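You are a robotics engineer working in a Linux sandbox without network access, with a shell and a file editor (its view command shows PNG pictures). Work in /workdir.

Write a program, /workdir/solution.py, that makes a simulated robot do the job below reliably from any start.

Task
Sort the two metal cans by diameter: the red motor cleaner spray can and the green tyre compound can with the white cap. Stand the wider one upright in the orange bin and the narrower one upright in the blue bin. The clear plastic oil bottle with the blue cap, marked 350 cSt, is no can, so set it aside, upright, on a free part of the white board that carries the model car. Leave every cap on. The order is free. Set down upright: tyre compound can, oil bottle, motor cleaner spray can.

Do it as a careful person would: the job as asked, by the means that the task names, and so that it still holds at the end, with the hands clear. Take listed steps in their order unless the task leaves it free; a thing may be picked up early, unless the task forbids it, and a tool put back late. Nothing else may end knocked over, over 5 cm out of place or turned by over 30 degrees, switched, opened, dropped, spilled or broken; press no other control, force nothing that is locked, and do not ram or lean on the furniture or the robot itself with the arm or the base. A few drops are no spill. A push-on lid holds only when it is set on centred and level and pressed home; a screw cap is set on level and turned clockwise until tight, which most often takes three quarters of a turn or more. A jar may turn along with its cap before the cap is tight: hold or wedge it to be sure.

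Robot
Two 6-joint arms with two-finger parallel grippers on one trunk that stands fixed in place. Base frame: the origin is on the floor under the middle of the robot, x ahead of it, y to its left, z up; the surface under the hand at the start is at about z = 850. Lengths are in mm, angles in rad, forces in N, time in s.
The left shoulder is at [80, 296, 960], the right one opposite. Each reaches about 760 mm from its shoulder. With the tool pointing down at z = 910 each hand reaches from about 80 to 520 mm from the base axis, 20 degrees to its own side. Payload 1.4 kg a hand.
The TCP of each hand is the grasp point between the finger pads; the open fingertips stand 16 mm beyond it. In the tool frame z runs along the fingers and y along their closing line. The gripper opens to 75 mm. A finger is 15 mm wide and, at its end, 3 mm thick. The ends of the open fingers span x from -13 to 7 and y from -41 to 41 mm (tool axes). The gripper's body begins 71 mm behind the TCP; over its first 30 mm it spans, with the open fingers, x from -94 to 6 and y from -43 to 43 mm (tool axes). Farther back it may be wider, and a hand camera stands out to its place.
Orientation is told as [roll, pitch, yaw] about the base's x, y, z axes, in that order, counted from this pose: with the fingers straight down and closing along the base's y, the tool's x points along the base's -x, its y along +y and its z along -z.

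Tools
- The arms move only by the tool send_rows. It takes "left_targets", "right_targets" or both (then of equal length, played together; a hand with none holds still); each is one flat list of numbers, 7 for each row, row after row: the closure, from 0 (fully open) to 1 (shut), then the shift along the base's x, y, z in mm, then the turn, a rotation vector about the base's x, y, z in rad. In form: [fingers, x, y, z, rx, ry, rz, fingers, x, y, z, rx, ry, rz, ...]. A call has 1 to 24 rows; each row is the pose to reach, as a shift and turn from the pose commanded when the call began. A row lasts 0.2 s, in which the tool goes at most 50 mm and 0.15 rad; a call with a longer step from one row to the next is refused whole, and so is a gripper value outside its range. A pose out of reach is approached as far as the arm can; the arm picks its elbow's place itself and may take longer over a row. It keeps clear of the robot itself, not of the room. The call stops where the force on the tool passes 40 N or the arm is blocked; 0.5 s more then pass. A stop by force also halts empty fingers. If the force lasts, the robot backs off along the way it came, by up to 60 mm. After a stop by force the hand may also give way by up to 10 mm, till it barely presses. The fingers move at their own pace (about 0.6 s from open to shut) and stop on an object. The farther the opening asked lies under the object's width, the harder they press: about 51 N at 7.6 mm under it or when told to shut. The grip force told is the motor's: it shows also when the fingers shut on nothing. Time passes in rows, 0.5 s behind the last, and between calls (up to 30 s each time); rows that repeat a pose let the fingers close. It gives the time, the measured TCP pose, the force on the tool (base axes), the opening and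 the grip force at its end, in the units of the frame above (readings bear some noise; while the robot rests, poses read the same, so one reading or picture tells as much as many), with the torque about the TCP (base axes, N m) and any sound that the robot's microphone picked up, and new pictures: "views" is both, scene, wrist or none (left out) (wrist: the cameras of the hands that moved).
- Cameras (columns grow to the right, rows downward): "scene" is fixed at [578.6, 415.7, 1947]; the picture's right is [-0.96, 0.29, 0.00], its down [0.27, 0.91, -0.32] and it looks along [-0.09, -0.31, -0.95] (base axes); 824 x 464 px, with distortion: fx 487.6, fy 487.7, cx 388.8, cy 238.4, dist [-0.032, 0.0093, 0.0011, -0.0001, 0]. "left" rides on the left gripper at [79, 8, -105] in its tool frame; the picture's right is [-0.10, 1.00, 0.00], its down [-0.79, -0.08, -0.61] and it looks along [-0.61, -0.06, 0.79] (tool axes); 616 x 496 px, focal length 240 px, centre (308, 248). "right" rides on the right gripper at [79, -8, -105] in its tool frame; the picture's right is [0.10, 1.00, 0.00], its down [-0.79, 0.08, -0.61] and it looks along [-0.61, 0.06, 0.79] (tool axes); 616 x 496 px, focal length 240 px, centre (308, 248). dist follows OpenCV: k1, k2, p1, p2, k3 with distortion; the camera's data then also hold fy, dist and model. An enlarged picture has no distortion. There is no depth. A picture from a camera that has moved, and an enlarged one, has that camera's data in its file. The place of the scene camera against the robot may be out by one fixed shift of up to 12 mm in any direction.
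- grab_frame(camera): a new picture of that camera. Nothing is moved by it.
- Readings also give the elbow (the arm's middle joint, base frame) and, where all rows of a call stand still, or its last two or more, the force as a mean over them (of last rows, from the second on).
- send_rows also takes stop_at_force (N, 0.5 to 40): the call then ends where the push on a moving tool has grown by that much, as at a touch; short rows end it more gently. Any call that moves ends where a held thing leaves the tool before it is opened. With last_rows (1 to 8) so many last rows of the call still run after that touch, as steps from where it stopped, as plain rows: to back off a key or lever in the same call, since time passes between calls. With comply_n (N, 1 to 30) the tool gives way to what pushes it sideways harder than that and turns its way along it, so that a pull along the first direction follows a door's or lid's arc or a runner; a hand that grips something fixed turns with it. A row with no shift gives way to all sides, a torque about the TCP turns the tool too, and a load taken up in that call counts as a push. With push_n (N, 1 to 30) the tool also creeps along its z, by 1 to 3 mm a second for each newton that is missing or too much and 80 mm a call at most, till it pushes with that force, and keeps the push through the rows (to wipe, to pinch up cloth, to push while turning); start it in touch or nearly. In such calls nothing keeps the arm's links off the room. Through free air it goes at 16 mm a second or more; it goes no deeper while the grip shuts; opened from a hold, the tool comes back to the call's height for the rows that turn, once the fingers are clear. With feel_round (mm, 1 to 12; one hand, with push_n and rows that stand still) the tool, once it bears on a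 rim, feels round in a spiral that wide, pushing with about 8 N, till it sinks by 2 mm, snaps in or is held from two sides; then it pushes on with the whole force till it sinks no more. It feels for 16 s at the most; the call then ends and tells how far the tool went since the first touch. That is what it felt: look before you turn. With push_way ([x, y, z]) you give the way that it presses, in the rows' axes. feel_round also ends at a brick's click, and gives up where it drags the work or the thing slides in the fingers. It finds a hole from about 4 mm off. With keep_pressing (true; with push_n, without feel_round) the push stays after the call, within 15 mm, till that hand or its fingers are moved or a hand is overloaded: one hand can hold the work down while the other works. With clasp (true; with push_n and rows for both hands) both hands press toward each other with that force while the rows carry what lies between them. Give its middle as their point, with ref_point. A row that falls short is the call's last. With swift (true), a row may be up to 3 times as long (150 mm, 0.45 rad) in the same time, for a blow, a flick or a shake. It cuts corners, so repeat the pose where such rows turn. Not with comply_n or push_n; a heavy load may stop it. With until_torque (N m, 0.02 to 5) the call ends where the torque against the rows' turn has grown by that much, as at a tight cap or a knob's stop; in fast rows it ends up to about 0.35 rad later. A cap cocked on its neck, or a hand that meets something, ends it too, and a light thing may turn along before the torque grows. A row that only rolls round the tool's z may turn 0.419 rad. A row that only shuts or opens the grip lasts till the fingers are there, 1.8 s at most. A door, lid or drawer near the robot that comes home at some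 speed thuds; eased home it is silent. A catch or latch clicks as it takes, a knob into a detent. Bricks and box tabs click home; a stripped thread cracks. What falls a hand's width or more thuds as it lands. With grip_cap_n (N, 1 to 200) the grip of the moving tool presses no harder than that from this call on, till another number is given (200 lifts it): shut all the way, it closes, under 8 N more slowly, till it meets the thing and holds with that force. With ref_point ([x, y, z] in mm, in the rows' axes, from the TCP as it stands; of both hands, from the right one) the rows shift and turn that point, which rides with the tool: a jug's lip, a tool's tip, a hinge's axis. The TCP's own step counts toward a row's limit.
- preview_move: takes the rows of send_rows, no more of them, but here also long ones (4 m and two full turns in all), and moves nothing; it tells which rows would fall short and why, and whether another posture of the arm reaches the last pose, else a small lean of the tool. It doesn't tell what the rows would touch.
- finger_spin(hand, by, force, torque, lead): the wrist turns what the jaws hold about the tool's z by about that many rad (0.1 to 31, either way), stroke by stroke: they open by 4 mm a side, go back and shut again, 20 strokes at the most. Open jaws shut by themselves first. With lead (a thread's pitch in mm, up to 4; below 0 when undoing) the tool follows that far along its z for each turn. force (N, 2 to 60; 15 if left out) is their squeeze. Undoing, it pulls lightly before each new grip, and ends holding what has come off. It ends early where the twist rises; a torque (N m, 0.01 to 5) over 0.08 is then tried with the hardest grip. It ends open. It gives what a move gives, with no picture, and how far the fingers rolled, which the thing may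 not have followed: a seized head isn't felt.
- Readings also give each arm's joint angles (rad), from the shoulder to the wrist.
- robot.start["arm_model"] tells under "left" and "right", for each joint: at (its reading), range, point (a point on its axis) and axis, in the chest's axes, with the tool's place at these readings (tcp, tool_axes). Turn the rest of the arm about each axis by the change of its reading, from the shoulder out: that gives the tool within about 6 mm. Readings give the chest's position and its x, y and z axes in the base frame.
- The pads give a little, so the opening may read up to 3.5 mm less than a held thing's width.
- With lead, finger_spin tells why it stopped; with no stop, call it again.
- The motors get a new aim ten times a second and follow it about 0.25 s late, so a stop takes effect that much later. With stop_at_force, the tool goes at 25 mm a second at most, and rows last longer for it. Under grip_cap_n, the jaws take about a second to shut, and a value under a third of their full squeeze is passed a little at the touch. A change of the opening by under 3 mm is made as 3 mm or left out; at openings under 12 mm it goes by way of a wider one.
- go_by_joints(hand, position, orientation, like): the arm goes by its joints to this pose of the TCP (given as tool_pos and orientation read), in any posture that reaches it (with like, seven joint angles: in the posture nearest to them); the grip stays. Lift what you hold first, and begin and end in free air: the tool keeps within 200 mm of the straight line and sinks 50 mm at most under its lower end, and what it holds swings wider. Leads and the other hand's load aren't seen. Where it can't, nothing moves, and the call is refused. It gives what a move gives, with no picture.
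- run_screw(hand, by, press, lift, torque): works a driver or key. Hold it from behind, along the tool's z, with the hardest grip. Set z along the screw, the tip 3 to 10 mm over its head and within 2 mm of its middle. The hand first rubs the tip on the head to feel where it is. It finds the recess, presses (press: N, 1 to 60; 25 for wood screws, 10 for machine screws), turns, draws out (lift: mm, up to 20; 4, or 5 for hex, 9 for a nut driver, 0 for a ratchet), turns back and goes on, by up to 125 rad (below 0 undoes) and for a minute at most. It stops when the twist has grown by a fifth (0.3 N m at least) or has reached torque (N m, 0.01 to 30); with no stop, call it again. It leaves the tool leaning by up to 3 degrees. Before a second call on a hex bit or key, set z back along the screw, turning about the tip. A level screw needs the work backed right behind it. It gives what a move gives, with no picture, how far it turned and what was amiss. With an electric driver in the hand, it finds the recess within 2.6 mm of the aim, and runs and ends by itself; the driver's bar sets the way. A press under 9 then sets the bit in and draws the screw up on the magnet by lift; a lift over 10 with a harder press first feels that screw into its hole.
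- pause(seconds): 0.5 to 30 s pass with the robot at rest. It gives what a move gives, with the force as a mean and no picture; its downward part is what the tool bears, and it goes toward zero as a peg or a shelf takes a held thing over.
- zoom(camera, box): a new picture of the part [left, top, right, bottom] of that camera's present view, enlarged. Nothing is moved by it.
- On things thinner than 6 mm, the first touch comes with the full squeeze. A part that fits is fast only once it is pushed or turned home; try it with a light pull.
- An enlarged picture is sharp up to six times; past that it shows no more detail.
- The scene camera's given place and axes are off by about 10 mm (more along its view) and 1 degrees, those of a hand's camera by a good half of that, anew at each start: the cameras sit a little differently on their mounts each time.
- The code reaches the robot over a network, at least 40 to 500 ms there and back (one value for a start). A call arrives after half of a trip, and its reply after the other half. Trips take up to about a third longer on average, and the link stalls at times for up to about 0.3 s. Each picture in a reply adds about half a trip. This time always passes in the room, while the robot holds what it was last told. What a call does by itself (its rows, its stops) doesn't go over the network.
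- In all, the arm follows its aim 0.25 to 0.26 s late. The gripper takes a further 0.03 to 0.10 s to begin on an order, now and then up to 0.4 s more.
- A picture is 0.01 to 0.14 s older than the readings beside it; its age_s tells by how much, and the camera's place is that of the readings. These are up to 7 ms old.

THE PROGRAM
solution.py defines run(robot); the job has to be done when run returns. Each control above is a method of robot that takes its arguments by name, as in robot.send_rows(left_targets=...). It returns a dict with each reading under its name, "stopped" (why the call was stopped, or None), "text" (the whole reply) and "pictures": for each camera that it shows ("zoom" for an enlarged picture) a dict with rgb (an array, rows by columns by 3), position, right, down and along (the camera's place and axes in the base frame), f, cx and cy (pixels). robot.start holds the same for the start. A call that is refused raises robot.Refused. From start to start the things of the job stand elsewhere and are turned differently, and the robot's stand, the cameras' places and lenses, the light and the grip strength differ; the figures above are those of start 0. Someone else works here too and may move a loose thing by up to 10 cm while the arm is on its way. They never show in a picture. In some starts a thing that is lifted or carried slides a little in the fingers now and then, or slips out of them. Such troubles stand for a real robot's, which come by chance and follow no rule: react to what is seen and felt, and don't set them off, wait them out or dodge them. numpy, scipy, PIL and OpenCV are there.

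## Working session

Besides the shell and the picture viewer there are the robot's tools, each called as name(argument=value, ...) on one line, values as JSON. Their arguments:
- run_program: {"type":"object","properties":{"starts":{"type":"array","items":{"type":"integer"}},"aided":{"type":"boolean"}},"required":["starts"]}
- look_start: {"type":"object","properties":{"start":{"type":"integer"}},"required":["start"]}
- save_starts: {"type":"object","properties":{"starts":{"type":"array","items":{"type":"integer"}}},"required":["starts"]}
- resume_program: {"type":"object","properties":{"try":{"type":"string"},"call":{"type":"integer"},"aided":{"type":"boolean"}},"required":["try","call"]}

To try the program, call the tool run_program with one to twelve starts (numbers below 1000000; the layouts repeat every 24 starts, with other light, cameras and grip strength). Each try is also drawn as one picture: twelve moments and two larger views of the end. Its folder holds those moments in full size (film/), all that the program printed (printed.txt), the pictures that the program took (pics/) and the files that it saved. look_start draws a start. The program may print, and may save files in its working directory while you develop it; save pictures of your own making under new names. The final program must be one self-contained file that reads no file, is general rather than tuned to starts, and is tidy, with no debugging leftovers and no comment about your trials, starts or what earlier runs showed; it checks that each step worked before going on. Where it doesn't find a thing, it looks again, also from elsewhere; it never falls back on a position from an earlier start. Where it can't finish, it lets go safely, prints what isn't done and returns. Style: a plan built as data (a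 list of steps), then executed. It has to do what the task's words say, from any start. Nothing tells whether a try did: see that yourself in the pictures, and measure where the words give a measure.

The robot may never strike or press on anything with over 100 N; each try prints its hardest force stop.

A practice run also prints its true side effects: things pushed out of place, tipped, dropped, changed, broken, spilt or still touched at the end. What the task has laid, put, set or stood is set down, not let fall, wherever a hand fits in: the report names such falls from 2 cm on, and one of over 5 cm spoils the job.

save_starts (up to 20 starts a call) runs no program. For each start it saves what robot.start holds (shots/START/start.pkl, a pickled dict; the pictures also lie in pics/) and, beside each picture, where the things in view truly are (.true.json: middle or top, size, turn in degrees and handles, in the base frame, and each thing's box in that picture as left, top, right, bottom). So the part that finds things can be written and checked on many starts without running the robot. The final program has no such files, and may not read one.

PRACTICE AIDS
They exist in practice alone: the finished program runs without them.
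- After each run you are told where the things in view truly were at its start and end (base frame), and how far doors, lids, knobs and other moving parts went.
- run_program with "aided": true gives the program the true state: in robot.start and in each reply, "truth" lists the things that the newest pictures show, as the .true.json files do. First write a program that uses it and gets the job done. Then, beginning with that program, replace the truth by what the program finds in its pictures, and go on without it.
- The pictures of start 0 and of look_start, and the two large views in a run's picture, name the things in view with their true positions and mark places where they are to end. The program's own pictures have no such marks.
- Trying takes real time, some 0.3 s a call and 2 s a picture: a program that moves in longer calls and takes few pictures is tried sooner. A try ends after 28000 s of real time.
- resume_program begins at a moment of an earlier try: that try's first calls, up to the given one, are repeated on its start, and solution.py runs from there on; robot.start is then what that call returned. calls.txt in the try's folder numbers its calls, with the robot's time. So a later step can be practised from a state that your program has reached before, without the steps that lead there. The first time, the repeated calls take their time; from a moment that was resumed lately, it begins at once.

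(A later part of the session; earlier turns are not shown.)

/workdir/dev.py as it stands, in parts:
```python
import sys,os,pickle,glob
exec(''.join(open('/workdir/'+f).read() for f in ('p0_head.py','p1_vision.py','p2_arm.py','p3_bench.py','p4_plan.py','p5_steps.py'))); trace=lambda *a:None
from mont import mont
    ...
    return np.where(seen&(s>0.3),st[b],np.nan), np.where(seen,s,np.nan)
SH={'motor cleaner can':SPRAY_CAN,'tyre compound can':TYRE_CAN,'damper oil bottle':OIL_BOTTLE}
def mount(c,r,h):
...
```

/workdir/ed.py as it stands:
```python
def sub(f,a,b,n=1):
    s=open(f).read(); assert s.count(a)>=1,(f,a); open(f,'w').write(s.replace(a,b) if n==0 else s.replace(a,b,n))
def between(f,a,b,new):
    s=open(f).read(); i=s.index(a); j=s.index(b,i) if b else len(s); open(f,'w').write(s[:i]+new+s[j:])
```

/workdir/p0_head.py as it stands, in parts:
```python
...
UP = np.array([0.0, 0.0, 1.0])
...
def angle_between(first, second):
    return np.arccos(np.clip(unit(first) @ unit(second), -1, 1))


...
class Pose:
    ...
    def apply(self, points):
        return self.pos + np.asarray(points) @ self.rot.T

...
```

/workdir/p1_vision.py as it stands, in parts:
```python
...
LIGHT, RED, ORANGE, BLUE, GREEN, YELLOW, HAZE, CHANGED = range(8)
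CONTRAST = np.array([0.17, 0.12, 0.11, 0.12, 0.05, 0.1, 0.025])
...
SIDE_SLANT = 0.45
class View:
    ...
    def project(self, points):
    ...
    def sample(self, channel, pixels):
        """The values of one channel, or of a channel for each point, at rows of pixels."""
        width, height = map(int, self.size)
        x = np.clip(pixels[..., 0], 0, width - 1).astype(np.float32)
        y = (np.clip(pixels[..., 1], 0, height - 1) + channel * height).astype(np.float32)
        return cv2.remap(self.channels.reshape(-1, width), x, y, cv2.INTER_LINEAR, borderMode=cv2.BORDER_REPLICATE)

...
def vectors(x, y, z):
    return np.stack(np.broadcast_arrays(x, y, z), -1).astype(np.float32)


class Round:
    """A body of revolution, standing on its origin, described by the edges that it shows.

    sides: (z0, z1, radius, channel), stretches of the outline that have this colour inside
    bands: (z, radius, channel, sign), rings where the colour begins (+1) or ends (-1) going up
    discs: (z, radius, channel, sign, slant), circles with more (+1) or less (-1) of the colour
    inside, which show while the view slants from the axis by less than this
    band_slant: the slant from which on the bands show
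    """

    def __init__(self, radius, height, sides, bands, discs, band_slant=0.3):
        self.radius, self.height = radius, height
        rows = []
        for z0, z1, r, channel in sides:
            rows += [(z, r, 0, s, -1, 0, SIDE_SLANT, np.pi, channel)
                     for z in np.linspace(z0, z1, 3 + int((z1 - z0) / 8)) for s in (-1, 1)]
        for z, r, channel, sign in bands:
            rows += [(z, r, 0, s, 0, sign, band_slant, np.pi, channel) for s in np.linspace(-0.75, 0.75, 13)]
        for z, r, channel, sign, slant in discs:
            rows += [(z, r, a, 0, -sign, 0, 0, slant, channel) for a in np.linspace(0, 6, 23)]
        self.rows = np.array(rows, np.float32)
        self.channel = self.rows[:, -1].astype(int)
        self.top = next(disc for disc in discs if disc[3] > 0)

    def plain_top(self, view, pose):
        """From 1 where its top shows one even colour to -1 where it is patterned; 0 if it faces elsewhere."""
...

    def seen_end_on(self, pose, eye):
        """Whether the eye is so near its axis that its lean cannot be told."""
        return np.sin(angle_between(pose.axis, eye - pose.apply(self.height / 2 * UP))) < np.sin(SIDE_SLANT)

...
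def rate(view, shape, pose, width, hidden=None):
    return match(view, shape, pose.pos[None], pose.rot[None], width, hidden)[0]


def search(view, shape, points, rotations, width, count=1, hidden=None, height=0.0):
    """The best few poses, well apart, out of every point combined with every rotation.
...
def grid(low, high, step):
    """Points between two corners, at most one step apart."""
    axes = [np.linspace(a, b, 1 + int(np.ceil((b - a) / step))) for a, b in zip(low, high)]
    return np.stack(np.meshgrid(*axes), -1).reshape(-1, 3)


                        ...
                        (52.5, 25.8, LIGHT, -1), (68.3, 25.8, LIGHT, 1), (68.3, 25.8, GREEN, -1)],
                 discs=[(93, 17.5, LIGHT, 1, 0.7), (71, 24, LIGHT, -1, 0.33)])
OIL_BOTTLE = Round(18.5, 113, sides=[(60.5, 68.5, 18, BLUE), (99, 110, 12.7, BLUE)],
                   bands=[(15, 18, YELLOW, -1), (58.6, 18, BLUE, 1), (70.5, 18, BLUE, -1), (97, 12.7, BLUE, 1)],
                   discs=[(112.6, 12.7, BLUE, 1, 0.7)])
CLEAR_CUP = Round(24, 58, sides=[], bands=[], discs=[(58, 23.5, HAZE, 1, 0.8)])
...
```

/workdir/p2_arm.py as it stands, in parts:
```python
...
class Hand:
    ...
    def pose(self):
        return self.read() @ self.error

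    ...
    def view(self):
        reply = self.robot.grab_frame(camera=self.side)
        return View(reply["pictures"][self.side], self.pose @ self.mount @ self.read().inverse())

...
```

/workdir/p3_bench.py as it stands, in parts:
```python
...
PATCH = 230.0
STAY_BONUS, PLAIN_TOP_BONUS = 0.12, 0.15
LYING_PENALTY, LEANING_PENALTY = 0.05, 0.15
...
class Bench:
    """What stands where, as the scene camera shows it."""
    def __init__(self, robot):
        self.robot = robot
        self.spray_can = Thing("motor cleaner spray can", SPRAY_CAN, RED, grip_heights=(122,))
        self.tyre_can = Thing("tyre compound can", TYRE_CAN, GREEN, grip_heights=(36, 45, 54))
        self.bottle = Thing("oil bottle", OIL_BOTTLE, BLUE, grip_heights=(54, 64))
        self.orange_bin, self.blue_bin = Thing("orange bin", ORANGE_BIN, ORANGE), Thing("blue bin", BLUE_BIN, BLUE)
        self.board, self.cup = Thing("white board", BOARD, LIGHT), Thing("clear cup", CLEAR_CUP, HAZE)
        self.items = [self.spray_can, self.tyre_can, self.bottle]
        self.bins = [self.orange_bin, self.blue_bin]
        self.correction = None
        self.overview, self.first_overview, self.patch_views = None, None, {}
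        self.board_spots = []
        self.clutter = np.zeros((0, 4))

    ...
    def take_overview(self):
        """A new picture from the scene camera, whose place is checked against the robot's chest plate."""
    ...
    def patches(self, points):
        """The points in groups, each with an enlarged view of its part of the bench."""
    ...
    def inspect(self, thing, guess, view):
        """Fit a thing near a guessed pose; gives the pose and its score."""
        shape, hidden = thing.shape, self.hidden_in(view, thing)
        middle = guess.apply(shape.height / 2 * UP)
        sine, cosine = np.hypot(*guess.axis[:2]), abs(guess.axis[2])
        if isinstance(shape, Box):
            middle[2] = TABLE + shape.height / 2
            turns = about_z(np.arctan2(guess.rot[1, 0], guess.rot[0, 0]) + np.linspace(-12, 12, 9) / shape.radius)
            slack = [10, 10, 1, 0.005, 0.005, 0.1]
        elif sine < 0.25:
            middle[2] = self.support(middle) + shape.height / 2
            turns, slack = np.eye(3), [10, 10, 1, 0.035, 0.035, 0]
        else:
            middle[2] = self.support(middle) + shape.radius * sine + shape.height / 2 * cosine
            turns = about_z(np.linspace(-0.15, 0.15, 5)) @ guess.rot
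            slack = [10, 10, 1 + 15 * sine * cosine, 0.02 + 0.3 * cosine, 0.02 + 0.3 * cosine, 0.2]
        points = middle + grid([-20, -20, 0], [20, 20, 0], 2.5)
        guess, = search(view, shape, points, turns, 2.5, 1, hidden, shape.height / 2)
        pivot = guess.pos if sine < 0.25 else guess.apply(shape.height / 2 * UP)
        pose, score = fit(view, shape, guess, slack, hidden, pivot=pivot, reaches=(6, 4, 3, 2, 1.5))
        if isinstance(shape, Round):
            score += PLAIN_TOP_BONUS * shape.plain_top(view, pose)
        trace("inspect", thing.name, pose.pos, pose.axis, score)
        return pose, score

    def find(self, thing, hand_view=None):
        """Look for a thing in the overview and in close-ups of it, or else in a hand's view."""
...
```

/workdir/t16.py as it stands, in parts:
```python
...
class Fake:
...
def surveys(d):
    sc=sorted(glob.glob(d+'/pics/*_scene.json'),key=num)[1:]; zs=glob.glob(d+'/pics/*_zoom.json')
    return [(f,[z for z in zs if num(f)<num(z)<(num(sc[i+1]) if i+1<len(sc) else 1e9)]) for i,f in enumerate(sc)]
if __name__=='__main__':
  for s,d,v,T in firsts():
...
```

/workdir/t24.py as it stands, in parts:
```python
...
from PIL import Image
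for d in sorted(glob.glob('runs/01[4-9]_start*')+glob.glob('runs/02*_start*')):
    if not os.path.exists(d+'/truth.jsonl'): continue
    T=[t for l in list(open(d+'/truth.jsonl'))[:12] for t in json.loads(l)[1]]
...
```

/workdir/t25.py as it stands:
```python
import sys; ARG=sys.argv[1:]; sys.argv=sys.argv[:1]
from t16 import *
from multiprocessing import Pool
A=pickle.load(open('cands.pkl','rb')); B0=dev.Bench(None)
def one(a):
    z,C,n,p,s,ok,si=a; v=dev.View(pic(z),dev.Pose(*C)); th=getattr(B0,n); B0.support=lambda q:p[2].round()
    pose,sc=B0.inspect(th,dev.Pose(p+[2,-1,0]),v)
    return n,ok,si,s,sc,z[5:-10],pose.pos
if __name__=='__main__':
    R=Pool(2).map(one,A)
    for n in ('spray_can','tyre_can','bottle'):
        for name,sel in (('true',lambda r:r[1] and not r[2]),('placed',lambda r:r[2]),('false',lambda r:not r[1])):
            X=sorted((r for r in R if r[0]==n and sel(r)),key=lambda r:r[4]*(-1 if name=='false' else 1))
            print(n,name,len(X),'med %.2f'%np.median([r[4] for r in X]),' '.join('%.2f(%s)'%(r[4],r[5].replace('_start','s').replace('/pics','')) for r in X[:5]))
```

View /workdir/v/a.png

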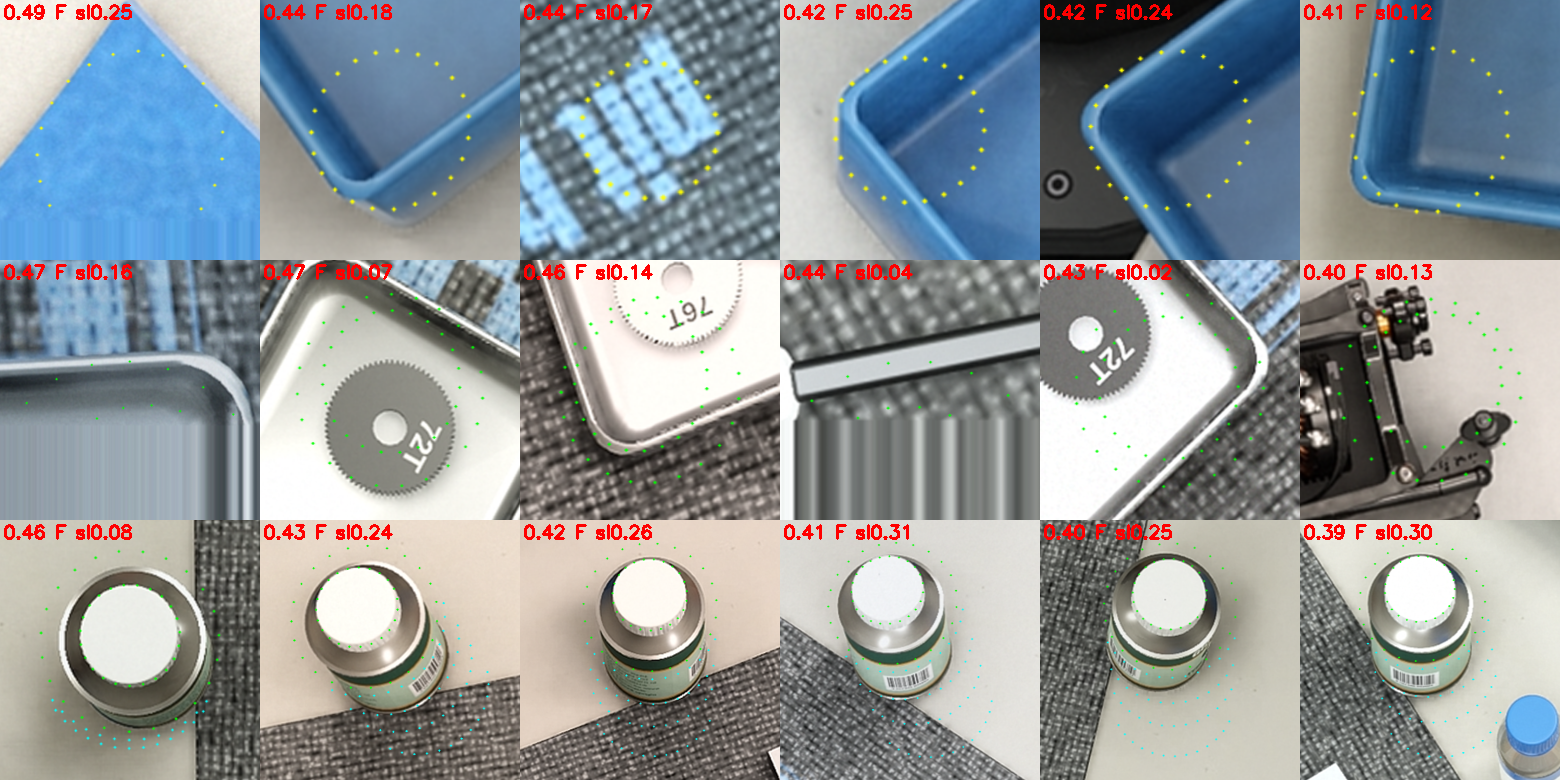

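```bash
cd /workdir && cat > /tmp/e1.py <<'E'
from ed import *
between('p1_vision.py','        self.top = next(','    def seen_end_on','''        self.cap = next(disc[:3] for disc in discs if disc[3] > 0)

    def cap_evidence(self, view, pose):
        """Seen from above: 1 where its cap is an even patch that stands out all round, -1 where it is not."""
        z, radius, channel = self.cap
        if angle_between(pose.axis, view.camera.pos - pose.apply(z * UP)) > SIDE_SLANT:
            return 0.0
        r, angle = np.meshgrid(np.r_[np.linspace(0.1, 0.8, 8) * radius, radius + np.arange(1, 11)], np.linspace(0, 6, 23))
        values = view.sample(channel, view.project(pose.apply(vectors(r * np.cos(angle), r * np.sin(angle), z))))
        share = np.mean(values[:, 8:].min(1) < 0.75 * np.percentile(values[:, :8], 10) - CONTRAST[channel] / 4)
        return np.interp(share, [0.5, 0.85], [-1, 1])

''')
sub('p3_bench.py','PLAIN_TOP_BONUS * shape.plain_top(view, pose)','CAP_BONUS * shape.cap_evidence(view, pose)')
sub('p3_bench.py','PLAIN_TOP_BONUS','CAP_BONUS')
E
PYTHONPATH=. python3 /tmp/e1.py; cat >> t25.py <<'E'
    for n in ('spray_can','tyre_can','bottle'):
        print(n,'bonus of true',np.histogram([r[7] for r in R if r[0]==n and r[1]],[-1.1,-0.5,-0.01,0.01,0.5,1.1])[0],'of false',np.histogram([r[7] for r in R if r[0]==n and not r[1]],[-1.1,-0.5,-0.01,0.01,0.5,1.1])[0],[r[5] for r in R if r[0]==n and r[1] and r[7]<0][:8])
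E
sed -i 's/return n,ok,si,s,sc,z\[5:-10\],pose.pos/return n,ok,si,s,sc,z[5:-10],pose.pos,th.shape.cap_evidence(v,pose)/' t25.py; python3 t25.py
```

```text
spray_can true 61 med 0.67 0.55(021s57/029) 0.56(019s16/028) 0.56(017s16/028) 0.56(014s16/028) 0.56(018s16/028)
spray_can placed 32 med 0.66 0.57(014s17/190) 0.58(019s41/321) 0.58(014s13/178) 0.59(014s15/171) 0.60(015s23/185)
spray_can false 125 med 0.03 0.46(014s6/029) 0.45(017s6/029) 0.44(014s15/032) 0.43(021s57/031) 0.42(014s17/030)
tyre_can true 52 med 0.79 0.48(014s17/032) 0.57(015s14/032) 0.58(019s45/034) 0.64(016s18/032) 0.64(021s57/031)
tyre_can placed 32 med 0.73 0.57(015s4/180) 0.57(017s4/244) 0.58(014s16/174) 0.58(019s16/515) 0.60(015s20/307)
tyre_can false 134 med 0.04 0.26(018s0/037) 0.25(016s18/028) 0.25(019s41/036) 0.25(014s16/035) 0.25(020s53/034)
bottle true 49 med 0.88 0.63(021s57/039) 0.65(017s22/037) 0.66(015s22/038) 0.69(021s54/039) 0.72(015s19/037)
bottle placed 32 med 0.82 0.53(020s53/192) 0.57(020s55/210) 0.63(015s8/180) 0.66(015s14/212) 0.68(018s2/372)
bottle false 136 med 0.23 0.67(015s0/038) 0.64(021s57/041) 0.63(018s0/040) 0.63(015s4/041) 0.63(019s49/041)
spray_can bonus of true [37  8 24  7 17] of false [85  9  0  3 28] ['014_start13/pics/028', '014_start13/pics/178', '014_start15/pics/027', '014_start15/pics/027', '014_start16/pics/170', '014_start18/pics/028', '014_start18/pics/176', '015_start0/pics/180']
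tyre_can bonus of true [ 0  0 11  1 72] of false [120   7   2   4   1] []
bottle bonus of true [ 0  0  3  0 78] of false [84  1  7  0 44] []
```

```bash
cd /workdir && cat > /tmp/e1.py <<'E'
from ed import *
between('p1_vision.py','        self.cap = next(','    def seen_end_on','''
    def cap_evidence(self, view, pose):
        """Seen from above: 1 where its cap is an even patch that stands out all round, -1 where it is not."""
        if not self.cap or angle_between(pose.axis, view.camera.pos - pose.pos) > SIDE_SLANT:
            return 0.0
        z, radius, channel = self.cap
        r, angle = np.meshgrid(np.r_[np.linspace(0.1, 0.8, 8) * radius, radius + np.arange(1, 11)], np.linspace(0, 6, 23))
        values = view.sample(channel, view.project(pose.apply(vectors(r * np.cos(angle), r * np.sin(angle), z))))
        low, high = np.percentile(values[:, :8], [10, 90])
        evenness = low / (high + CONTRAST[channel] / 4)
        set_off = np.mean(values[:, 8:].min(1) < 0.75 * low)
        return np.interp(min(evenness, set_off - 0.1), [0.45, 0.7], [-1, 1])

''')
sub('p1_vision.py','''discs, band_slant=0.3):
        self.radius, self.height = radius, height''','''discs, band_slant=0.3, cap=None):
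        self.radius, self.height, self.cap = radius, height, cap''')
sub('p1_vision.py','''    band_slant: the slant from which on the bands show
''','''    band_slant: the slant from which on the bands show
    cap: (z, radius, channel), a plain top of this colour
''')
sub('p1_vision.py','(71, 24, LIGHT, -1, 0.33)])','(71, 24, LIGHT, -1, 0.33)], cap=(93, 17.5, LIGHT))')
sub('p1_vision.py','discs=[(112.6, 12.7, BLUE, 1, 0.7)])','discs=[(112.6, 12.7, BLUE, 1, 0.7)], cap=(112.6, 12.7, BLUE))')
sub('p3_bench.py','self.items = [self.spray_can, self.tyre_can, self.bottle]','self.items = [self.tyre_can, self.spray_can, self.bottle]')
E
PYTHONPATH=. python3 /tmp/e1.py; python3 t25.py | tail -8
```

```text
tyre_can placed 32 med 0.76 0.57(015s4/180) 0.57(017s4/244) 0.58(014s16/174) 0.58(019s16/515) 0.60(015s20/307)
tyre_can false 134 med 0.03 0.30(017s18/028) 0.29(016s18/028) 0.28(014s18/028) 0.24(019s41/036) 0.22(015s22/033)
bottle true 49 med 0.88 0.63(021s57/039) 0.65(017s22/037) 0.66(015s22/038) 0.69(021s54/039) 0.72(015s19/037)
bottle placed 32 med 0.82 0.66(015s14/212) 0.68(020s53/192) 0.68(018s2/372) 0.68(015s2/179) 0.69(021s60/271)
bottle false 136 med 0.19 0.37(015s0/038) 0.34(017s22/039) 0.34(021s57/041) 0.33(018s0/040) 0.33(015s4/041)
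spray_can bonus of true [ 0  0 93  0  0] of false [  0   0 125   0   0] []
tyre_can bonus of true [ 1  0  5  4 74] of false [121  11   1   1   0] ['015_start20/pics/033']
bottle bonus of true [ 0  0  0  0 81] of false [133   0   3   0   0] []
```

```bash
cd /workdir && cat > t27.py <<'E'
# ranks of the true place among the guesses of the first survey
import sys; sys.argv=sys.argv[:1]
from t16 import *
from multiprocessing import Pool
N={'tyre_can':'tyre compound can','spray_can':'motor cleaner can','bottle':'damper oil bottle'}
def one(d):
    T=[t for l in list(open(d+'/truth.jsonl'))[:12] for t in json.loads(l)[1]]
    B=dev.Bench(Fake(*surveys(d)[0])); B.take_overview(); B.find(B.board); out={}
    for n in N:
        th=getattr(B,n); c=next(np.array(t['centre'][:2]) for t in T if t['name']==N[n]); F=[]
        for view,part in B.patches(dev.grid(*dev.WORK_AREA,3)):
            for k,pose in enumerate(dev.search(view,th.shape,part+th.shape.height/2*UP,np.eye(3),2.5,3,height=th.shape.height/2)):
                F.append((dev.rate(view,th.shape,pose,2.5),th.shape.cap_evidence(view,pose),np.linalg.norm(pose.pos[:2]-c)<15,k))
        F=np.array(F); t=F[F[:,2]>0]; f=F[F[:,2]==0]
        if not len(t): out[n]=None; continue
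        t=t[t[:,0].argmax()]
        out[n]=(round(t[0]-f[:,0].max(),2),int((f[:,0]>t[0]).sum()),round(t[0]+.15*t[1]-(f[:,0]+.15*f[:,1]).max(),2),int((f[:,0]+.15*f[:,1]>t[0]+.15*t[1]).sum()),int(t[3]),d[5:])
    return out
if __name__=='__main__':
    D={}
    for d in sorted(glob.glob('runs/01[4-9]_start*')+glob.glob('runs/02*_start*')):
        if os.path.exists(d+'/truth.jsonl') and os.path.getsize(d+'/truth.jsonl'): D[d.split('start')[1]]=d
    R=Pool(2).map(one,list(D.values()))
    for n in N:
        X=[r[n] for r in R if r[n]]; print(n,len(X),len(R),'\n plain',[(float(x[0]),x[1],x[4],x[5]) for x in sorted(X)[:5]],'\n cap',[(float(x[2]),x[3],x[5]) for x in sorted(X,key=lambda x:x[2])[:5]])
E
time python3 t27.py; grep "inspect tyre" runs/015_start20/trace.txt | head -4
```

```text
Still running in the background as job /tmp/bash_jobs.1000/2f2682237436 (pid 7379).
```

```bash
top -bn1 | head -12; cat /tmp/bash_jobs.1000/2f2682237436/stdout /tmp/bash_jobs.1000/2f2682237436/stderr
```

```text
top - 21:03:27 up  5:48,  0 users,  load average: 4.84, 4.46, 2.89
Tasks: 85 total, 3 running, 82 sleep, 0 d-sleep, 0 stopped, 0 zombie
%Cpu(s): 97.7 us,  2.3 sy,  0.0 ni,  0.0 id,  0.0 wa,  0.0 hi,  0.0 si,  0.0 st 
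MiB Mem :   3984.7 total,   2843.4 free,    669.9 used,    723.6 buff/cache     
MiB Swap:      0.0 total,      0.0 free,      0.0 used.   3314.9 avail Mem 

  PID USER      PR  NI    VIRT    RES    SHR S  %CPU  %MEM     TIME+ COMMAND
 7386 agent     20   0  678904 202344  21896 R  95.3   5.0   9:40.89 python3.13
 7385 agent     20   0  689848 213284  21896 R  90.5   5.2   9:32.28 python3.13
    1 root      10 -10   62848  12000   9216 S   0.0   0.3   2:05.80 process_a+
    2 root      20   0       0      0      0 S   0.0   0.0   0:00.02 kthreadd
    3 root      20   0       0      0      0 S   0.0   0.0   0:00.00 pool_work+
```

```bash
cat /tmp/bash_jobs.1000/2f2682237436/stdout /tmp/bash_jobs.1000/2f2682237436/stderr
```

```text
tyre_can 26 26 
 plain [(0.05, 0, 0, '019_start41'), (0.06, 0, 0, '015_start14'), (0.06, 0, 0, '019_start49'), (0.07, 0, 0, '021_start60'), (0.08, 0, 0, '017_start18')] 
 cap [(0.09, 0, '015_start14'), (0.11, 0, '015_start20'), (0.15, 0, '019_start49'), (0.17, 0, '015_start19'), (0.17, 0, '019_start43')]
spray_can 26 26 
 plain [(0.07, 0, 0, '019_start16'), (0.14, 0, 0, '021_start56'), (0.15, 0, 0, '017_start6'), (0.18, 0, 0, '014_start15'), (0.2, 0, 0, '020_start55')] 
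 cap [(0.07, 0, '019_start16'), (0.14, 0, '021_start56'), (0.15, 0, '017_start6'), (0.18, 0, '014_start15'), (0.2, 0, '020_start55')]
bottle 26 26 
 plain [(0.02, 0, 0, '015_start19'), (0.04, 0, 0, '017_start22'), (0.04, 0, 0, '018_start0'), (0.04, 0, 0, '019_start41'), (0.05, 0, 0, '015_start20')] 
 cap [(0.32, 0, '015_start19'), (0.32, 0, '017_start22'), (0.34, 0, '018_start0'), (0.34, 0, '019_start41'), (0.35, 0, '015_start20')]
inspect tyre compound can [525.85 -83.7  849.96] [-0.06  0.01  1.  ] 0.77
inspect tyre compound can [664.03 136.73 867.01] [ 0.02 -0.02  1.  ] 0.25
inspect tyre compound can [737.42 371.18 850.  ] [-0.03 -0.03  1.  ] 0.05
inspect tyre compound can [667.35 428.91 850.01] [ 0.06 -0.02  1.  ] -0.0

real	11m20.461s
user	21m15.474s
sys	0m48.521s
```

```bash
cd /workdir && ls && wc -l p*.py && cat mk.sh mkt.sh && cat p0_head.py p1_vision.py
```

```text
__pycache__
base.py
cands.pkl
corr.pkl
data.py
dev.py
ds.py
ed.py
keep.py
kin.py
loads.pkl
lst.py
margins.py
misses.py
mk.sh
mkds.py
mkt.sh
mont.py
moved.py
old1
ov1.py
p0_head.py
p1_vision.py
p2_arm.py
p3_bench.py
p4_plan.py
p5_steps.py
p8_blind.py
p8_hook.py
p8_move.py
p9_trace.py
pics
probe_touch.py
runs
shots
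slips.py
solution.py
start0
story.py
summ.py
t1.py
t10.py
t11.py
t12.py
t13.py
t14.py
t15.py
t16.py
t17.out
t17.py
t18.py
t19.py
t2.py
t20.py
t21.py
t22.py
t23.py
t24.py
t25.py
t26.py
t27.py
t3.py
t4.py
t5.py
t6.py
t7.py
t8.py
t9.py
tilt.py
truecam.pkl
v
zooms.pkl
   68 p0_head.py
  313 p1_vision.py
  292 p2_arm.py
  294 p3_bench.py
  184 p4_plan.py
  268 p5_steps.py
   18 p8_blind.py
   33 p8_hook.py
   37 p8_move.py
   83 p9_trace.py
   17 probe_touch.py
 1607 total
#!/bin/bash
cd /workdir; cat p0_head.py p1_vision.py p2_arm.py p3_bench.py p4_plan.py p5_steps.py p9_trace.py > solution.py; python3 -m py_compile solution.py
#!/bin/bash
cd /workdir; cat p0_head.py p1_vision.py p2_arm.py p3_bench.py p4_plan.py p5_steps.py $1 p9_trace.py > solution.py; python3 -m py_compile solution.py
"""Sort two cans into bins by diameter and stand an oil bottle on the set-up board.

The scene camera maps the bench; each grasp and each set-down is then guided by the camera of
the hand that does it. Lengths are in mm, angles in rad, poses in the robot's base frame.
"""
from dataclasses import dataclass, field
from itertools import permutations

import cv2
import numpy as np
from scipy import ndimage
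from scipy.spatial.distance import cdist
from scipy.spatial.transform import Rotation

TABLE = 850.0
UP = np.array([0.0, 0.0, 1.0])
DOWN = np.diag([-1.0, 1.0, -1.0])
SIDE = {"left": 1, "right": -1}


def turn(vector):
    return Rotation.from_rotvec(vector).as_matrix()


def turn_between(start, end):
    return Rotation.from_matrix(end @ start.T).as_rotvec()


def about_z(angle):
    return turn(np.multiply.outer(angle, UP))


def unit(vector):
    return vector / (np.linalg.norm(vector, axis=-1, keepdims=True) + 1e-9)


def tipping(start, end):
    """The shortest turn that takes one direction to another."""
    axis = np.cross(start, end)
    return turn(unit(axis) * np.arctan2(np.linalg.norm(axis), start @ end))


def angle_between(first, second):
    return np.arccos(np.clip(unit(first) @ unit(second), -1, 1))


@dataclass
class Pose:
    pos: np.ndarray
    rot: np.ndarray = field(default_factory=lambda: np.eye(3))

    def __matmul__(self, other):
        return Pose(self.pos + self.rot @ other.pos, self.rot @ other.rot)

    def inverse(self):
        return Pose(-self.rot.T @ self.pos, self.rot.T)

    def apply(self, points):
        return self.pos + np.asarray(points) @ self.rot.T

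    def shifted(self, shift):
        return Pose(self.pos + shift, self.rot)

    @property
    def axis(self):
        return self.rot[:, 2]


# ---------------------------------------------------------------- pictures and edge models

LIGHT, RED, ORANGE, BLUE, GREEN, YELLOW, HAZE, CHANGED = range(8)
CONTRAST = np.array([0.17, 0.12, 0.11, 0.12, 0.05, 0.1, 0.025])
WEAK_FIT, GOOD_FIT, SURE_FIT = 0.22, 0.34, 0.47
SIDE_SLANT = 0.45


class View:
    """A picture as white-balanced colour channels, with its camera.

    HAZE is the slight darkening that clear plastic brings to a light surface.
    """

    def __init__(self, picture, correction=None):
        self.data = picture
        axes = np.column_stack([picture[name] for name in ("right", "down", "along")])
        self.camera = Pose(np.array(picture["position"], float), axes)
        if correction is not None:
            self.camera = correction @ self.camera
        rgb = cv2.GaussianBlur(picture["rgb"].astype(np.float32), (0, 0), 0.7)
        grey = rgb.mean(2) / np.percentile(rgb.mean(2), 85)
        pixels = rgb[::4, ::4].reshape(-1, 3)
        plain = pixels[(pixels.min(1) > 50) & (pixels.max(1) < 248) & (np.ptp(pixels, axis=1) < 0.3 * pixels.max(1))]
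        if len(plain) > 50:
            cast = np.median(plain / plain.sum(1, keepdims=True), axis=0)
            rgb = np.minimum(rgb * (cast.max() / cast), 255)
        r, g, b = np.moveaxis(rgb / np.percentile(rgb.mean(2), 85), 2, 0)
        bare = cv2.erode(np.minimum(np.minimum(r, g), b), np.ones((5, 5))) > 0.6
        ground = cv2.blur(grey * bare, (31, 31)) / (cv2.blur(bare * 1.0, (31, 31)) + 1e-3)
        self.channels = np.maximum(0, np.stack([
            (r + g + b) / 3, r - g - np.clip(3 * (g - b), 0, g), np.minimum(r - g, 2 * (g - b)), b - r,
            np.minimum(g - r, 2 * (g - b) + 0.1), np.minimum(r, g) - b, 1 + bare * (ground - grey), 0 * r])).astype(np.float32)
        self.size = np.array(rgb.shape[1::-1])

    def compare(self, earlier):
        """Mark what differs from an earlier picture of the same camera."""
        self.channels[CHANGED] = np.abs(self.channels[:HAZE] - earlier.channels[:HAZE]).max(0) > 0.14

    def project(self, points):
        points = np.asarray(points)
        offsets = (points - self.camera.pos.astype(points.dtype)).reshape(-1, 3)
        x, y, depth = self.camera.rot.T.astype(points.dtype) @ offsets.T
        depth = np.maximum(depth, 1.0)
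        x, y = x / depth, y / depth
        if "dist" in self.data:
            k1, k2, p1, p2, k3 = map(float, self.data["dist"])
            rr = np.minimum(x * x + y * y, 2.0)
            scale = 1 + rr * (k1 + rr * (k2 + rr * k3))
            x, y = (x * scale + 2 * p1 * x * y + p2 * (rr + 2 * x * x),
                    y * scale + 2 * p2 * x * y + p1 * (rr + 2 * y * y))
        fx, fy, cx, cy = (float(self.data.get(key, self.data["f"])) for key in ("f", "fy", "cx", "cy"))
        return np.stack([fx * x + cx - 0.5, fy * y + cy - 0.5], -1).reshape(*points.shape[:-1], 2)

    def contains(self, pixels):
        x, y = pixels[..., 0], pixels[..., 1]
        return (x > 2) & (y > 2) & (x < self.size[0] - 3) & (y < self.size[1] - 3)

    def sample(self, channel, pixels):
        """The values of one channel, or of a channel for each point, at rows of pixels."""
        width, height = map(int, self.size)
        x = np.clip(pixels[..., 0], 0, width - 1).astype(np.float32)
        y = (np.clip(pixels[..., 1], 0, height - 1) + channel * height).astype(np.float32)
        return cv2.remap(self.channels.reshape(-1, width), x, y, cv2.INTER_LINEAR, borderMode=cv2.BORDER_REPLICATE)

    def tint(self, channel, points, extent):
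        """How much of a colour shows within an extent of each point."""
        size = 1 + int(2 * extent * self.pixels_per_mm(np.array([450.0, 0.0, TABLE])))
        x, y = np.clip(self.project(points), 0, self.size - 1).astype(int).T
        return cv2.blur(self.channels[channel], (size, size))[y, x]

    def pixels_per_mm(self, point):
        return self.data["f"] / np.linalg.norm(point - self.camera.pos)


def vectors(x, y, z):
    return np.stack(np.broadcast_arrays(x, y, z), -1).astype(np.float32)


class Round:
    """A body of revolution, standing on its origin, described by the edges that it shows.

    sides: (z0, z1, radius, channel), stretches of the outline that have this colour inside
    bands: (z, radius, channel, sign), rings where the colour begins (+1) or ends (-1) going up
    discs: (z, radius, channel, sign, slant), circles with more (+1) or less (-1) of the colour
    inside, which show while the view slants from the axis by less than this
    band_slant: the slant from which on the bands show
    cap: (z, radius, channel), a plain top of this colour
    """

    def __init__(self, radius, height, sides, bands, discs, band_slant=0.3, cap=None):
        self.radius, self.height, self.cap = radius, height, cap
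        rows = []
        for z0, z1, r, channel in sides:
            rows += [(z, r, 0, s, -1, 0, SIDE_SLANT, np.pi, channel)
                     for z in np.linspace(z0, z1, 3 + int((z1 - z0) / 8)) for s in (-1, 1)]
        for z, r, channel, sign in bands:
            rows += [(z, r, 0, s, 0, sign, band_slant, np.pi, channel) for s in np.linspace(-0.75, 0.75, 13)]
        for z, r, channel, sign, slant in discs:
            rows += [(z, r, a, 0, -sign, 0, 0, slant, channel) for a in np.linspace(0, 6, 23)]
        self.rows = np.array(rows, np.float32)
        self.channel = self.rows[:, -1].astype(int)

    def cap_evidence(self, view, pose):
        """Seen from above: 1 where its cap is an even patch that stands out all round, -1 where it is not."""
        if not self.cap or angle_between(pose.axis, view.camera.pos - pose.pos) > SIDE_SLANT:
            return 0.0
        z, radius, channel = self.cap
        r, angle = np.meshgrid(np.r_[np.linspace(0.1, 0.8, 8) * radius, radius + np.arange(1, 11)], np.linspace(0, 6, 23))
        values = view.sample(channel, view.project(pose.apply(vectors(r * np.cos(angle), r * np.sin(angle), z))))
        low, high = np.percentile(values[:, :8], [10, 90])
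        evenness = low / (high + CONTRAST[channel] / 4)
        set_off = np.mean(values[:, 8:].min(1) < 0.75 * low)
        return np.interp(min(evenness, set_off - 0.1), [0.45, 0.7], [-1, 1])

    def seen_end_on(self, pose, eye):
        """Whether the eye is so near its axis that its lean cannot be told."""
        return np.sin(angle_between(pose.axis, eye - pose.apply(self.height / 2 * UP))) < np.sin(SIDE_SLANT)

    def edges(self, eyes, pick=slice(None)):
        """Points, directions toward more colour, tangents and visibility, seen from each eye."""
        z, r, fixed, share, outward, upward, least, most, _ = self.rows[pick].T
        away = np.hypot(eyes[:, :1], eyes[:, 1:2]) + 1e-3
        angle = np.arctan2(eyes[:, 1:2], eyes[:, :1]) + fixed + share * np.arccos(np.minimum(r / away, 1))
        cos, sin = np.cos(angle), np.sin(angle)
        side, slant = np.abs(share) == 1, np.arctan2(away, eyes[:, 2:] - z)
        upward = upward * np.maximum(1, 0.5 * (least < 0.3) / np.maximum(slant, 0.08))
        return (vectors(r * cos, r * sin, z), vectors(outward * cos, outward * sin, upward),
                vectors(-sin * ~side, cos * ~side, side), (slant >= least) & (slant < most))


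class Box:
    """A box standing on its origin, described by level edges on its four sides.

    lines: (z, inset, facing, slope, channel, sign); an edge shows where its side faces the camera
    (facing 1), faces away (-1) or either (0), seen at this slope from the vertical or more,
    with more (+1) or less (-1) of the colour inside
    disc: (x, y, z, radius), a light circle on its top
    """

    def __init__(self, size, height, lines, spacing, disc=None):
        self.half, self.height = np.array(size) / 2, height
        self.radius = np.hypot(*self.half)
        rows = []
        for z, inset, facing, slope, channel, sign in lines:
            half = self.half - inset
            for a, b in ((1, 0), (-1, 0), (0, 1), (0, -1)):
                reach = half[abs(a)] - 8
                rows += [(a * half[0] + abs(b) * t, b * half[1] + abs(a) * t, z, a, b, facing, slope, sign, channel)
                         for t in np.linspace(-reach, reach, int(2 * reach / spacing))]
        if disc:
            x, y, z, r = disc
            rows += [(x + r * np.cos(t), y + r * np.sin(t), z, np.cos(t), np.sin(t), 0, 0, 1, LIGHT)
                     for t in np.linspace(-1.9, 1.9, 50)]
        self.rows = np.array(rows, np.float32)
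        self.channel = self.rows[:, -1].astype(int)

    def edges(self, eyes, pick=slice(None)):
        x, y, z, a, b, facing, slope, sign, _ = self.rows[pick].T
        dx, dy, dz = eyes[:, :1] - x, eyes[:, 1:2] - y, eyes[:, 2:] - z
        seen = facing * (dx * a + dy * b) >= slope * dz
        rise = (self.height - z) / np.maximum(dz, 1)
        through_top = (np.abs(x + rise * dx) < self.half[0] - 4) & (np.abs(y + rise * dy) < self.half[1] - 4)
        seen &= (facing >= 0) | (z == self.height) | through_top
        x, a, b = (np.broadcast_to(part, seen.shape) for part in (x, a, b))
        return vectors(x, y, z), vectors(-a * sign, -b * sign, 0), vectors(-b, a, 0), seen


def parts_bin(colour):
    return Box((95, 150), 50, spacing=7, lines=[
        (50, 0, -1, 0, colour, 1), (0, 1, 1, 0, colour, 1), (50, 0, 1, 0.35, LIGHT, 1), (3, 4, -1, 0.35, LIGHT, 1)])


class Fingers:
    """The outline of the open fingers near their tips, in the tool frame: dark on a lighter ground."""

    LINES = (((-6.5, 36.9, 10.0), (-40.5, 38.9, -27.0), -1),
             ((7.5, 40.0, 13.0), (7.5, 42.9, -3.0), 1),
             ((7.5, 44.0, -11.0), (7.5, 56.5, -41.0), 1))

    def __init__(self):
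        rows = []
        for s in (-1, 1):
            for start, end, outward in self.LINES:
                start, end = np.array(start) * [1, s, 1], np.array(end) * [1, s, 1]
                rows += [(point, (0, s * outward, 0), unit(end - start)) for point in np.linspace(start, end, 10)]
        self.rows = np.array(rows, np.float32)
        self.channel = np.full(len(rows), LIGHT)

    def edges(self, eyes, pick=slice(None)):
        rows = np.broadcast_to(self.rows[pick], (len(eyes),) + self.rows[pick].shape)
        return rows[:, :, 0], rows[:, :, 1], rows[:, :, 2], np.ones(rows.shape[:2], bool)


def placed_edges(view, shape, positions, rotations, hidden=None, pick=slice(None)):
    """A shape's edges at many poses, in the base frame, and which of them the picture shows."""
    eyes = np.einsum("kji,kj->ki", rotations, view.camera.pos - positions).astype(np.float32)
    *local, seen = shape.edges(eyes, pick)
    turns = np.ascontiguousarray(rotations.transpose(0, 2, 1), np.float32)
    points, inward, tangents = (part @ turns for part in local)
    points = points + positions[:, None].astype(np.float32)
    seen = seen & view.contains(view.project(points))
    if hidden is not None:
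        seen &= ~hidden(points)
    return points, inward, tangents, seen


def match(view, shape, positions, rotations, width, hidden=None, pick=slice(None)):
    """How well each pose agrees with the picture, up to 1, by the contrast across its edges."""
    channel = shape.channel[pick]
    doubt = len(channel) * min(0.08, 9 / len(shape.channel))
    scores = []
    for i in range(0, len(positions), 500):
        points, inward, _, seen = placed_edges(view, shape, positions[i:i + 500], rotations[i:i + 500], hidden, pick)
        inside, outside = (view.sample(channel, view.project(points + s * float(width) * inward)) for s in (1, -1))
        agreement = np.tanh((inside - outside) / CONTRAST[channel]) * seen
        scores.append(agreement.sum(1) / (seen.sum(1) + doubt))
    return np.concatenate(scores)


def rate(view, shape, pose, width, hidden=None):
    return match(view, shape, pose.pos[None], pose.rot[None], width, hidden)[0]


def search(view, shape, points, rotations, width, count=1, hidden=None, height=0.0):
    """The best few poses, well apart, out of every point combined with every rotation.

    The points are those of the shape's axis at the given height.
    """
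    if not len(points):
        return []
    rotations = np.reshape(rotations, (-1, 3, 3))
    points, rotations = np.repeat(points, len(rotations), 0), np.tile(rotations, (len(points), 1, 1))
    positions = points - height * rotations[:, :, 2]
    if len(positions) > 4000:
        rough = match(view, shape, positions, rotations, width, hidden, slice(None, None, 4))
        keep = np.argsort(-rough)[:2500]
        positions, rotations = positions[keep], rotations[keep]
    scores = match(view, shape, positions, rotations, width, hidden)
    found = []
    while len(found) < count and np.isfinite(scores.max()):
        best = scores.argmax()
        found.append(Pose(positions[best], rotations[best]))
        scores[np.linalg.norm(positions - positions[best], axis=1) < 30] = -np.inf
    return found


def fit(view, shape, pose, slack, hidden=None, prior=None, pivot=None, reaches=(8, 6, 4, 3, 2, 1.5), axes=np.eye(3)):
    """Refine a pose by drawing its edges onto those of the picture; gives the pose and its score.

    slack: how far the pose may be from the prior, as shifts along the axes and turns about them at the pivot
    """
    prior = prior or pose
    anchor = np.zeros(3) if pivot is None else prior.inverse().apply(pivot)
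    springs = np.kron(np.eye(2), axes) / np.maximum(slack, 1e-4)[:, None]
    stiffness = springs.T @ springs
    for reach in reaches:
        points, inward, tangents, seen = (
            part[0] for part in placed_edges(view, shape, pose.pos[None], pose.rot[None], hidden))
        points, inward, tangents = (part[seen].astype(float) for part in (points, inward, tangents))
        channel = shape.channel[seen]
        if len(points) < 8:
            return pose, 0.0
        pixels = view.project(points)
        normals = unit(view.project(points + tangents) - pixels)[:, ::-1] * [1, -1]
        normals *= np.sign(((view.project(points + inward) - pixels) * normals).sum(1))[:, None]
        span = max(2.0, reach * view.pixels_per_mm(points.mean(0)))
        steps = np.linspace(-span, span, 41)
        lines = pixels[:, None] + steps[:, None] * normals[:, None]
        rise = (view.sample(channel[:, None], lines + 1.2 * normals[:, None])
                - view.sample(channel[:, None], lines - 1.2 * normals[:, None]))
        best = (rise * (1 - 0.4 * (steps / span) ** 2)).argmax(1)
        strength = np.clip(rise[np.arange(len(best)), best] / (0.6 * CONTRAST[channel]), 0, 1) ** 2
        strength *= (best > 0) & (best < len(steps) - 1)
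        centre = pose.apply(anchor)
        by_shift = np.stack([((view.project(points + e) - pixels) * normals).sum(1) for e in np.eye(3)], 1)
        jacobian = np.hstack([by_shift, np.cross(points - centre, by_shift)])
        offset = np.r_[centre - prior.apply(anchor), turn_between(prior.rot, pose.rot)]
        change = np.zeros(6)
        for tolerance in (span, span / 2, span / 4, span / 4):
            weights = strength / (1 + ((steps[best] - jacobian @ change) / max(tolerance, 0.7)) ** 2) ** 2 / 2
            change = np.linalg.solve((jacobian.T * weights) @ jacobian + stiffness,
                                     (jacobian.T * weights) @ steps[best] - stiffness @ offset)
        rot = turn(change[3:]) @ pose.rot
        pose = Pose(centre + change[:3] - rot @ anchor, rot)
    return pose, rate(view, shape, pose, max(2.0, 2 / view.pixels_per_mm(pose.pos)), hidden)


def grid(low, high, step):
    """Points between two corners, at most one step apart."""
    axes = [np.linspace(a, b, 1 + int(np.ceil((b - a) / step))) for a, b in zip(low, high)]
    return np.stack(np.meshgrid(*axes), -1).reshape(-1, 3)


SPRAY_CAN = Round(33, 193, sides=[(8, 62, 32.4, RED), (114, 149, 32.4, RED)],
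                  bands=[(4.2, 32.4, RED, 1), (66.8, 32.4, RED, -1), (110, 32.4, RED, 1), (154.2, 32.4, RED, -1)],
                  discs=[(159, 30, LIGHT, -1, 0.45), (177, 16.5, LIGHT, 1, 0.42)], band_slant=0.09)
TYRE_CAN = Round(26, 94, sides=[(13, 46, 25.8, GREEN), (56, 65, 25.8, GREEN)],
                 bands=[(7.2, 25.8, LIGHT, 1), (9.8, 25.8, YELLOW, -1), (49.5, 25.8, YELLOW, 1),
                        (52.5, 25.8, LIGHT, -1), (68.3, 25.8, LIGHT, 1), (68.3, 25.8, GREEN, -1)],
                 discs=[(93, 17.5, LIGHT, 1, 0.7), (71, 24, LIGHT, -1, 0.33)], cap=(93, 17.5, LIGHT))
OIL_BOTTLE = Round(18.5, 113, sides=[(60.5, 68.5, 18, BLUE), (99, 110, 12.7, BLUE)],
                   bands=[(15, 18, YELLOW, -1), (58.6, 18, BLUE, 1), (70.5, 18, BLUE, -1), (97, 12.7, BLUE, 1)],
                   discs=[(112.6, 12.7, BLUE, 1, 0.7)], cap=(112.6, 12.7, BLUE))
CLEAR_CUP = Round(24, 58, sides=[], bands=[], discs=[(58, 23.5, HAZE, 1, 0.8)])
ORANGE_BIN, BLUE_BIN = parts_bin(ORANGE), parts_bin(BLUE)
BOARD = Box((419, 295), 17, spacing=10, lines=[(17, 0, 0, 0, LIGHT, 1), (3, 0, 1, 0.55, LIGHT, -1)])
CHEST_PLATE = Box((238, 853), 40, spacing=18, disc=(-86.6, 0, 44, 43.2),
                  lines=[(40, 0, -1, 0, LIGHT, -1), (40, 0, 1, 0, LIGHT, 1)])
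CHEST_PLATE_POSE = Pose(np.array([49.3, 0.0, 834.0]))
FINGERS = Fingers()
```

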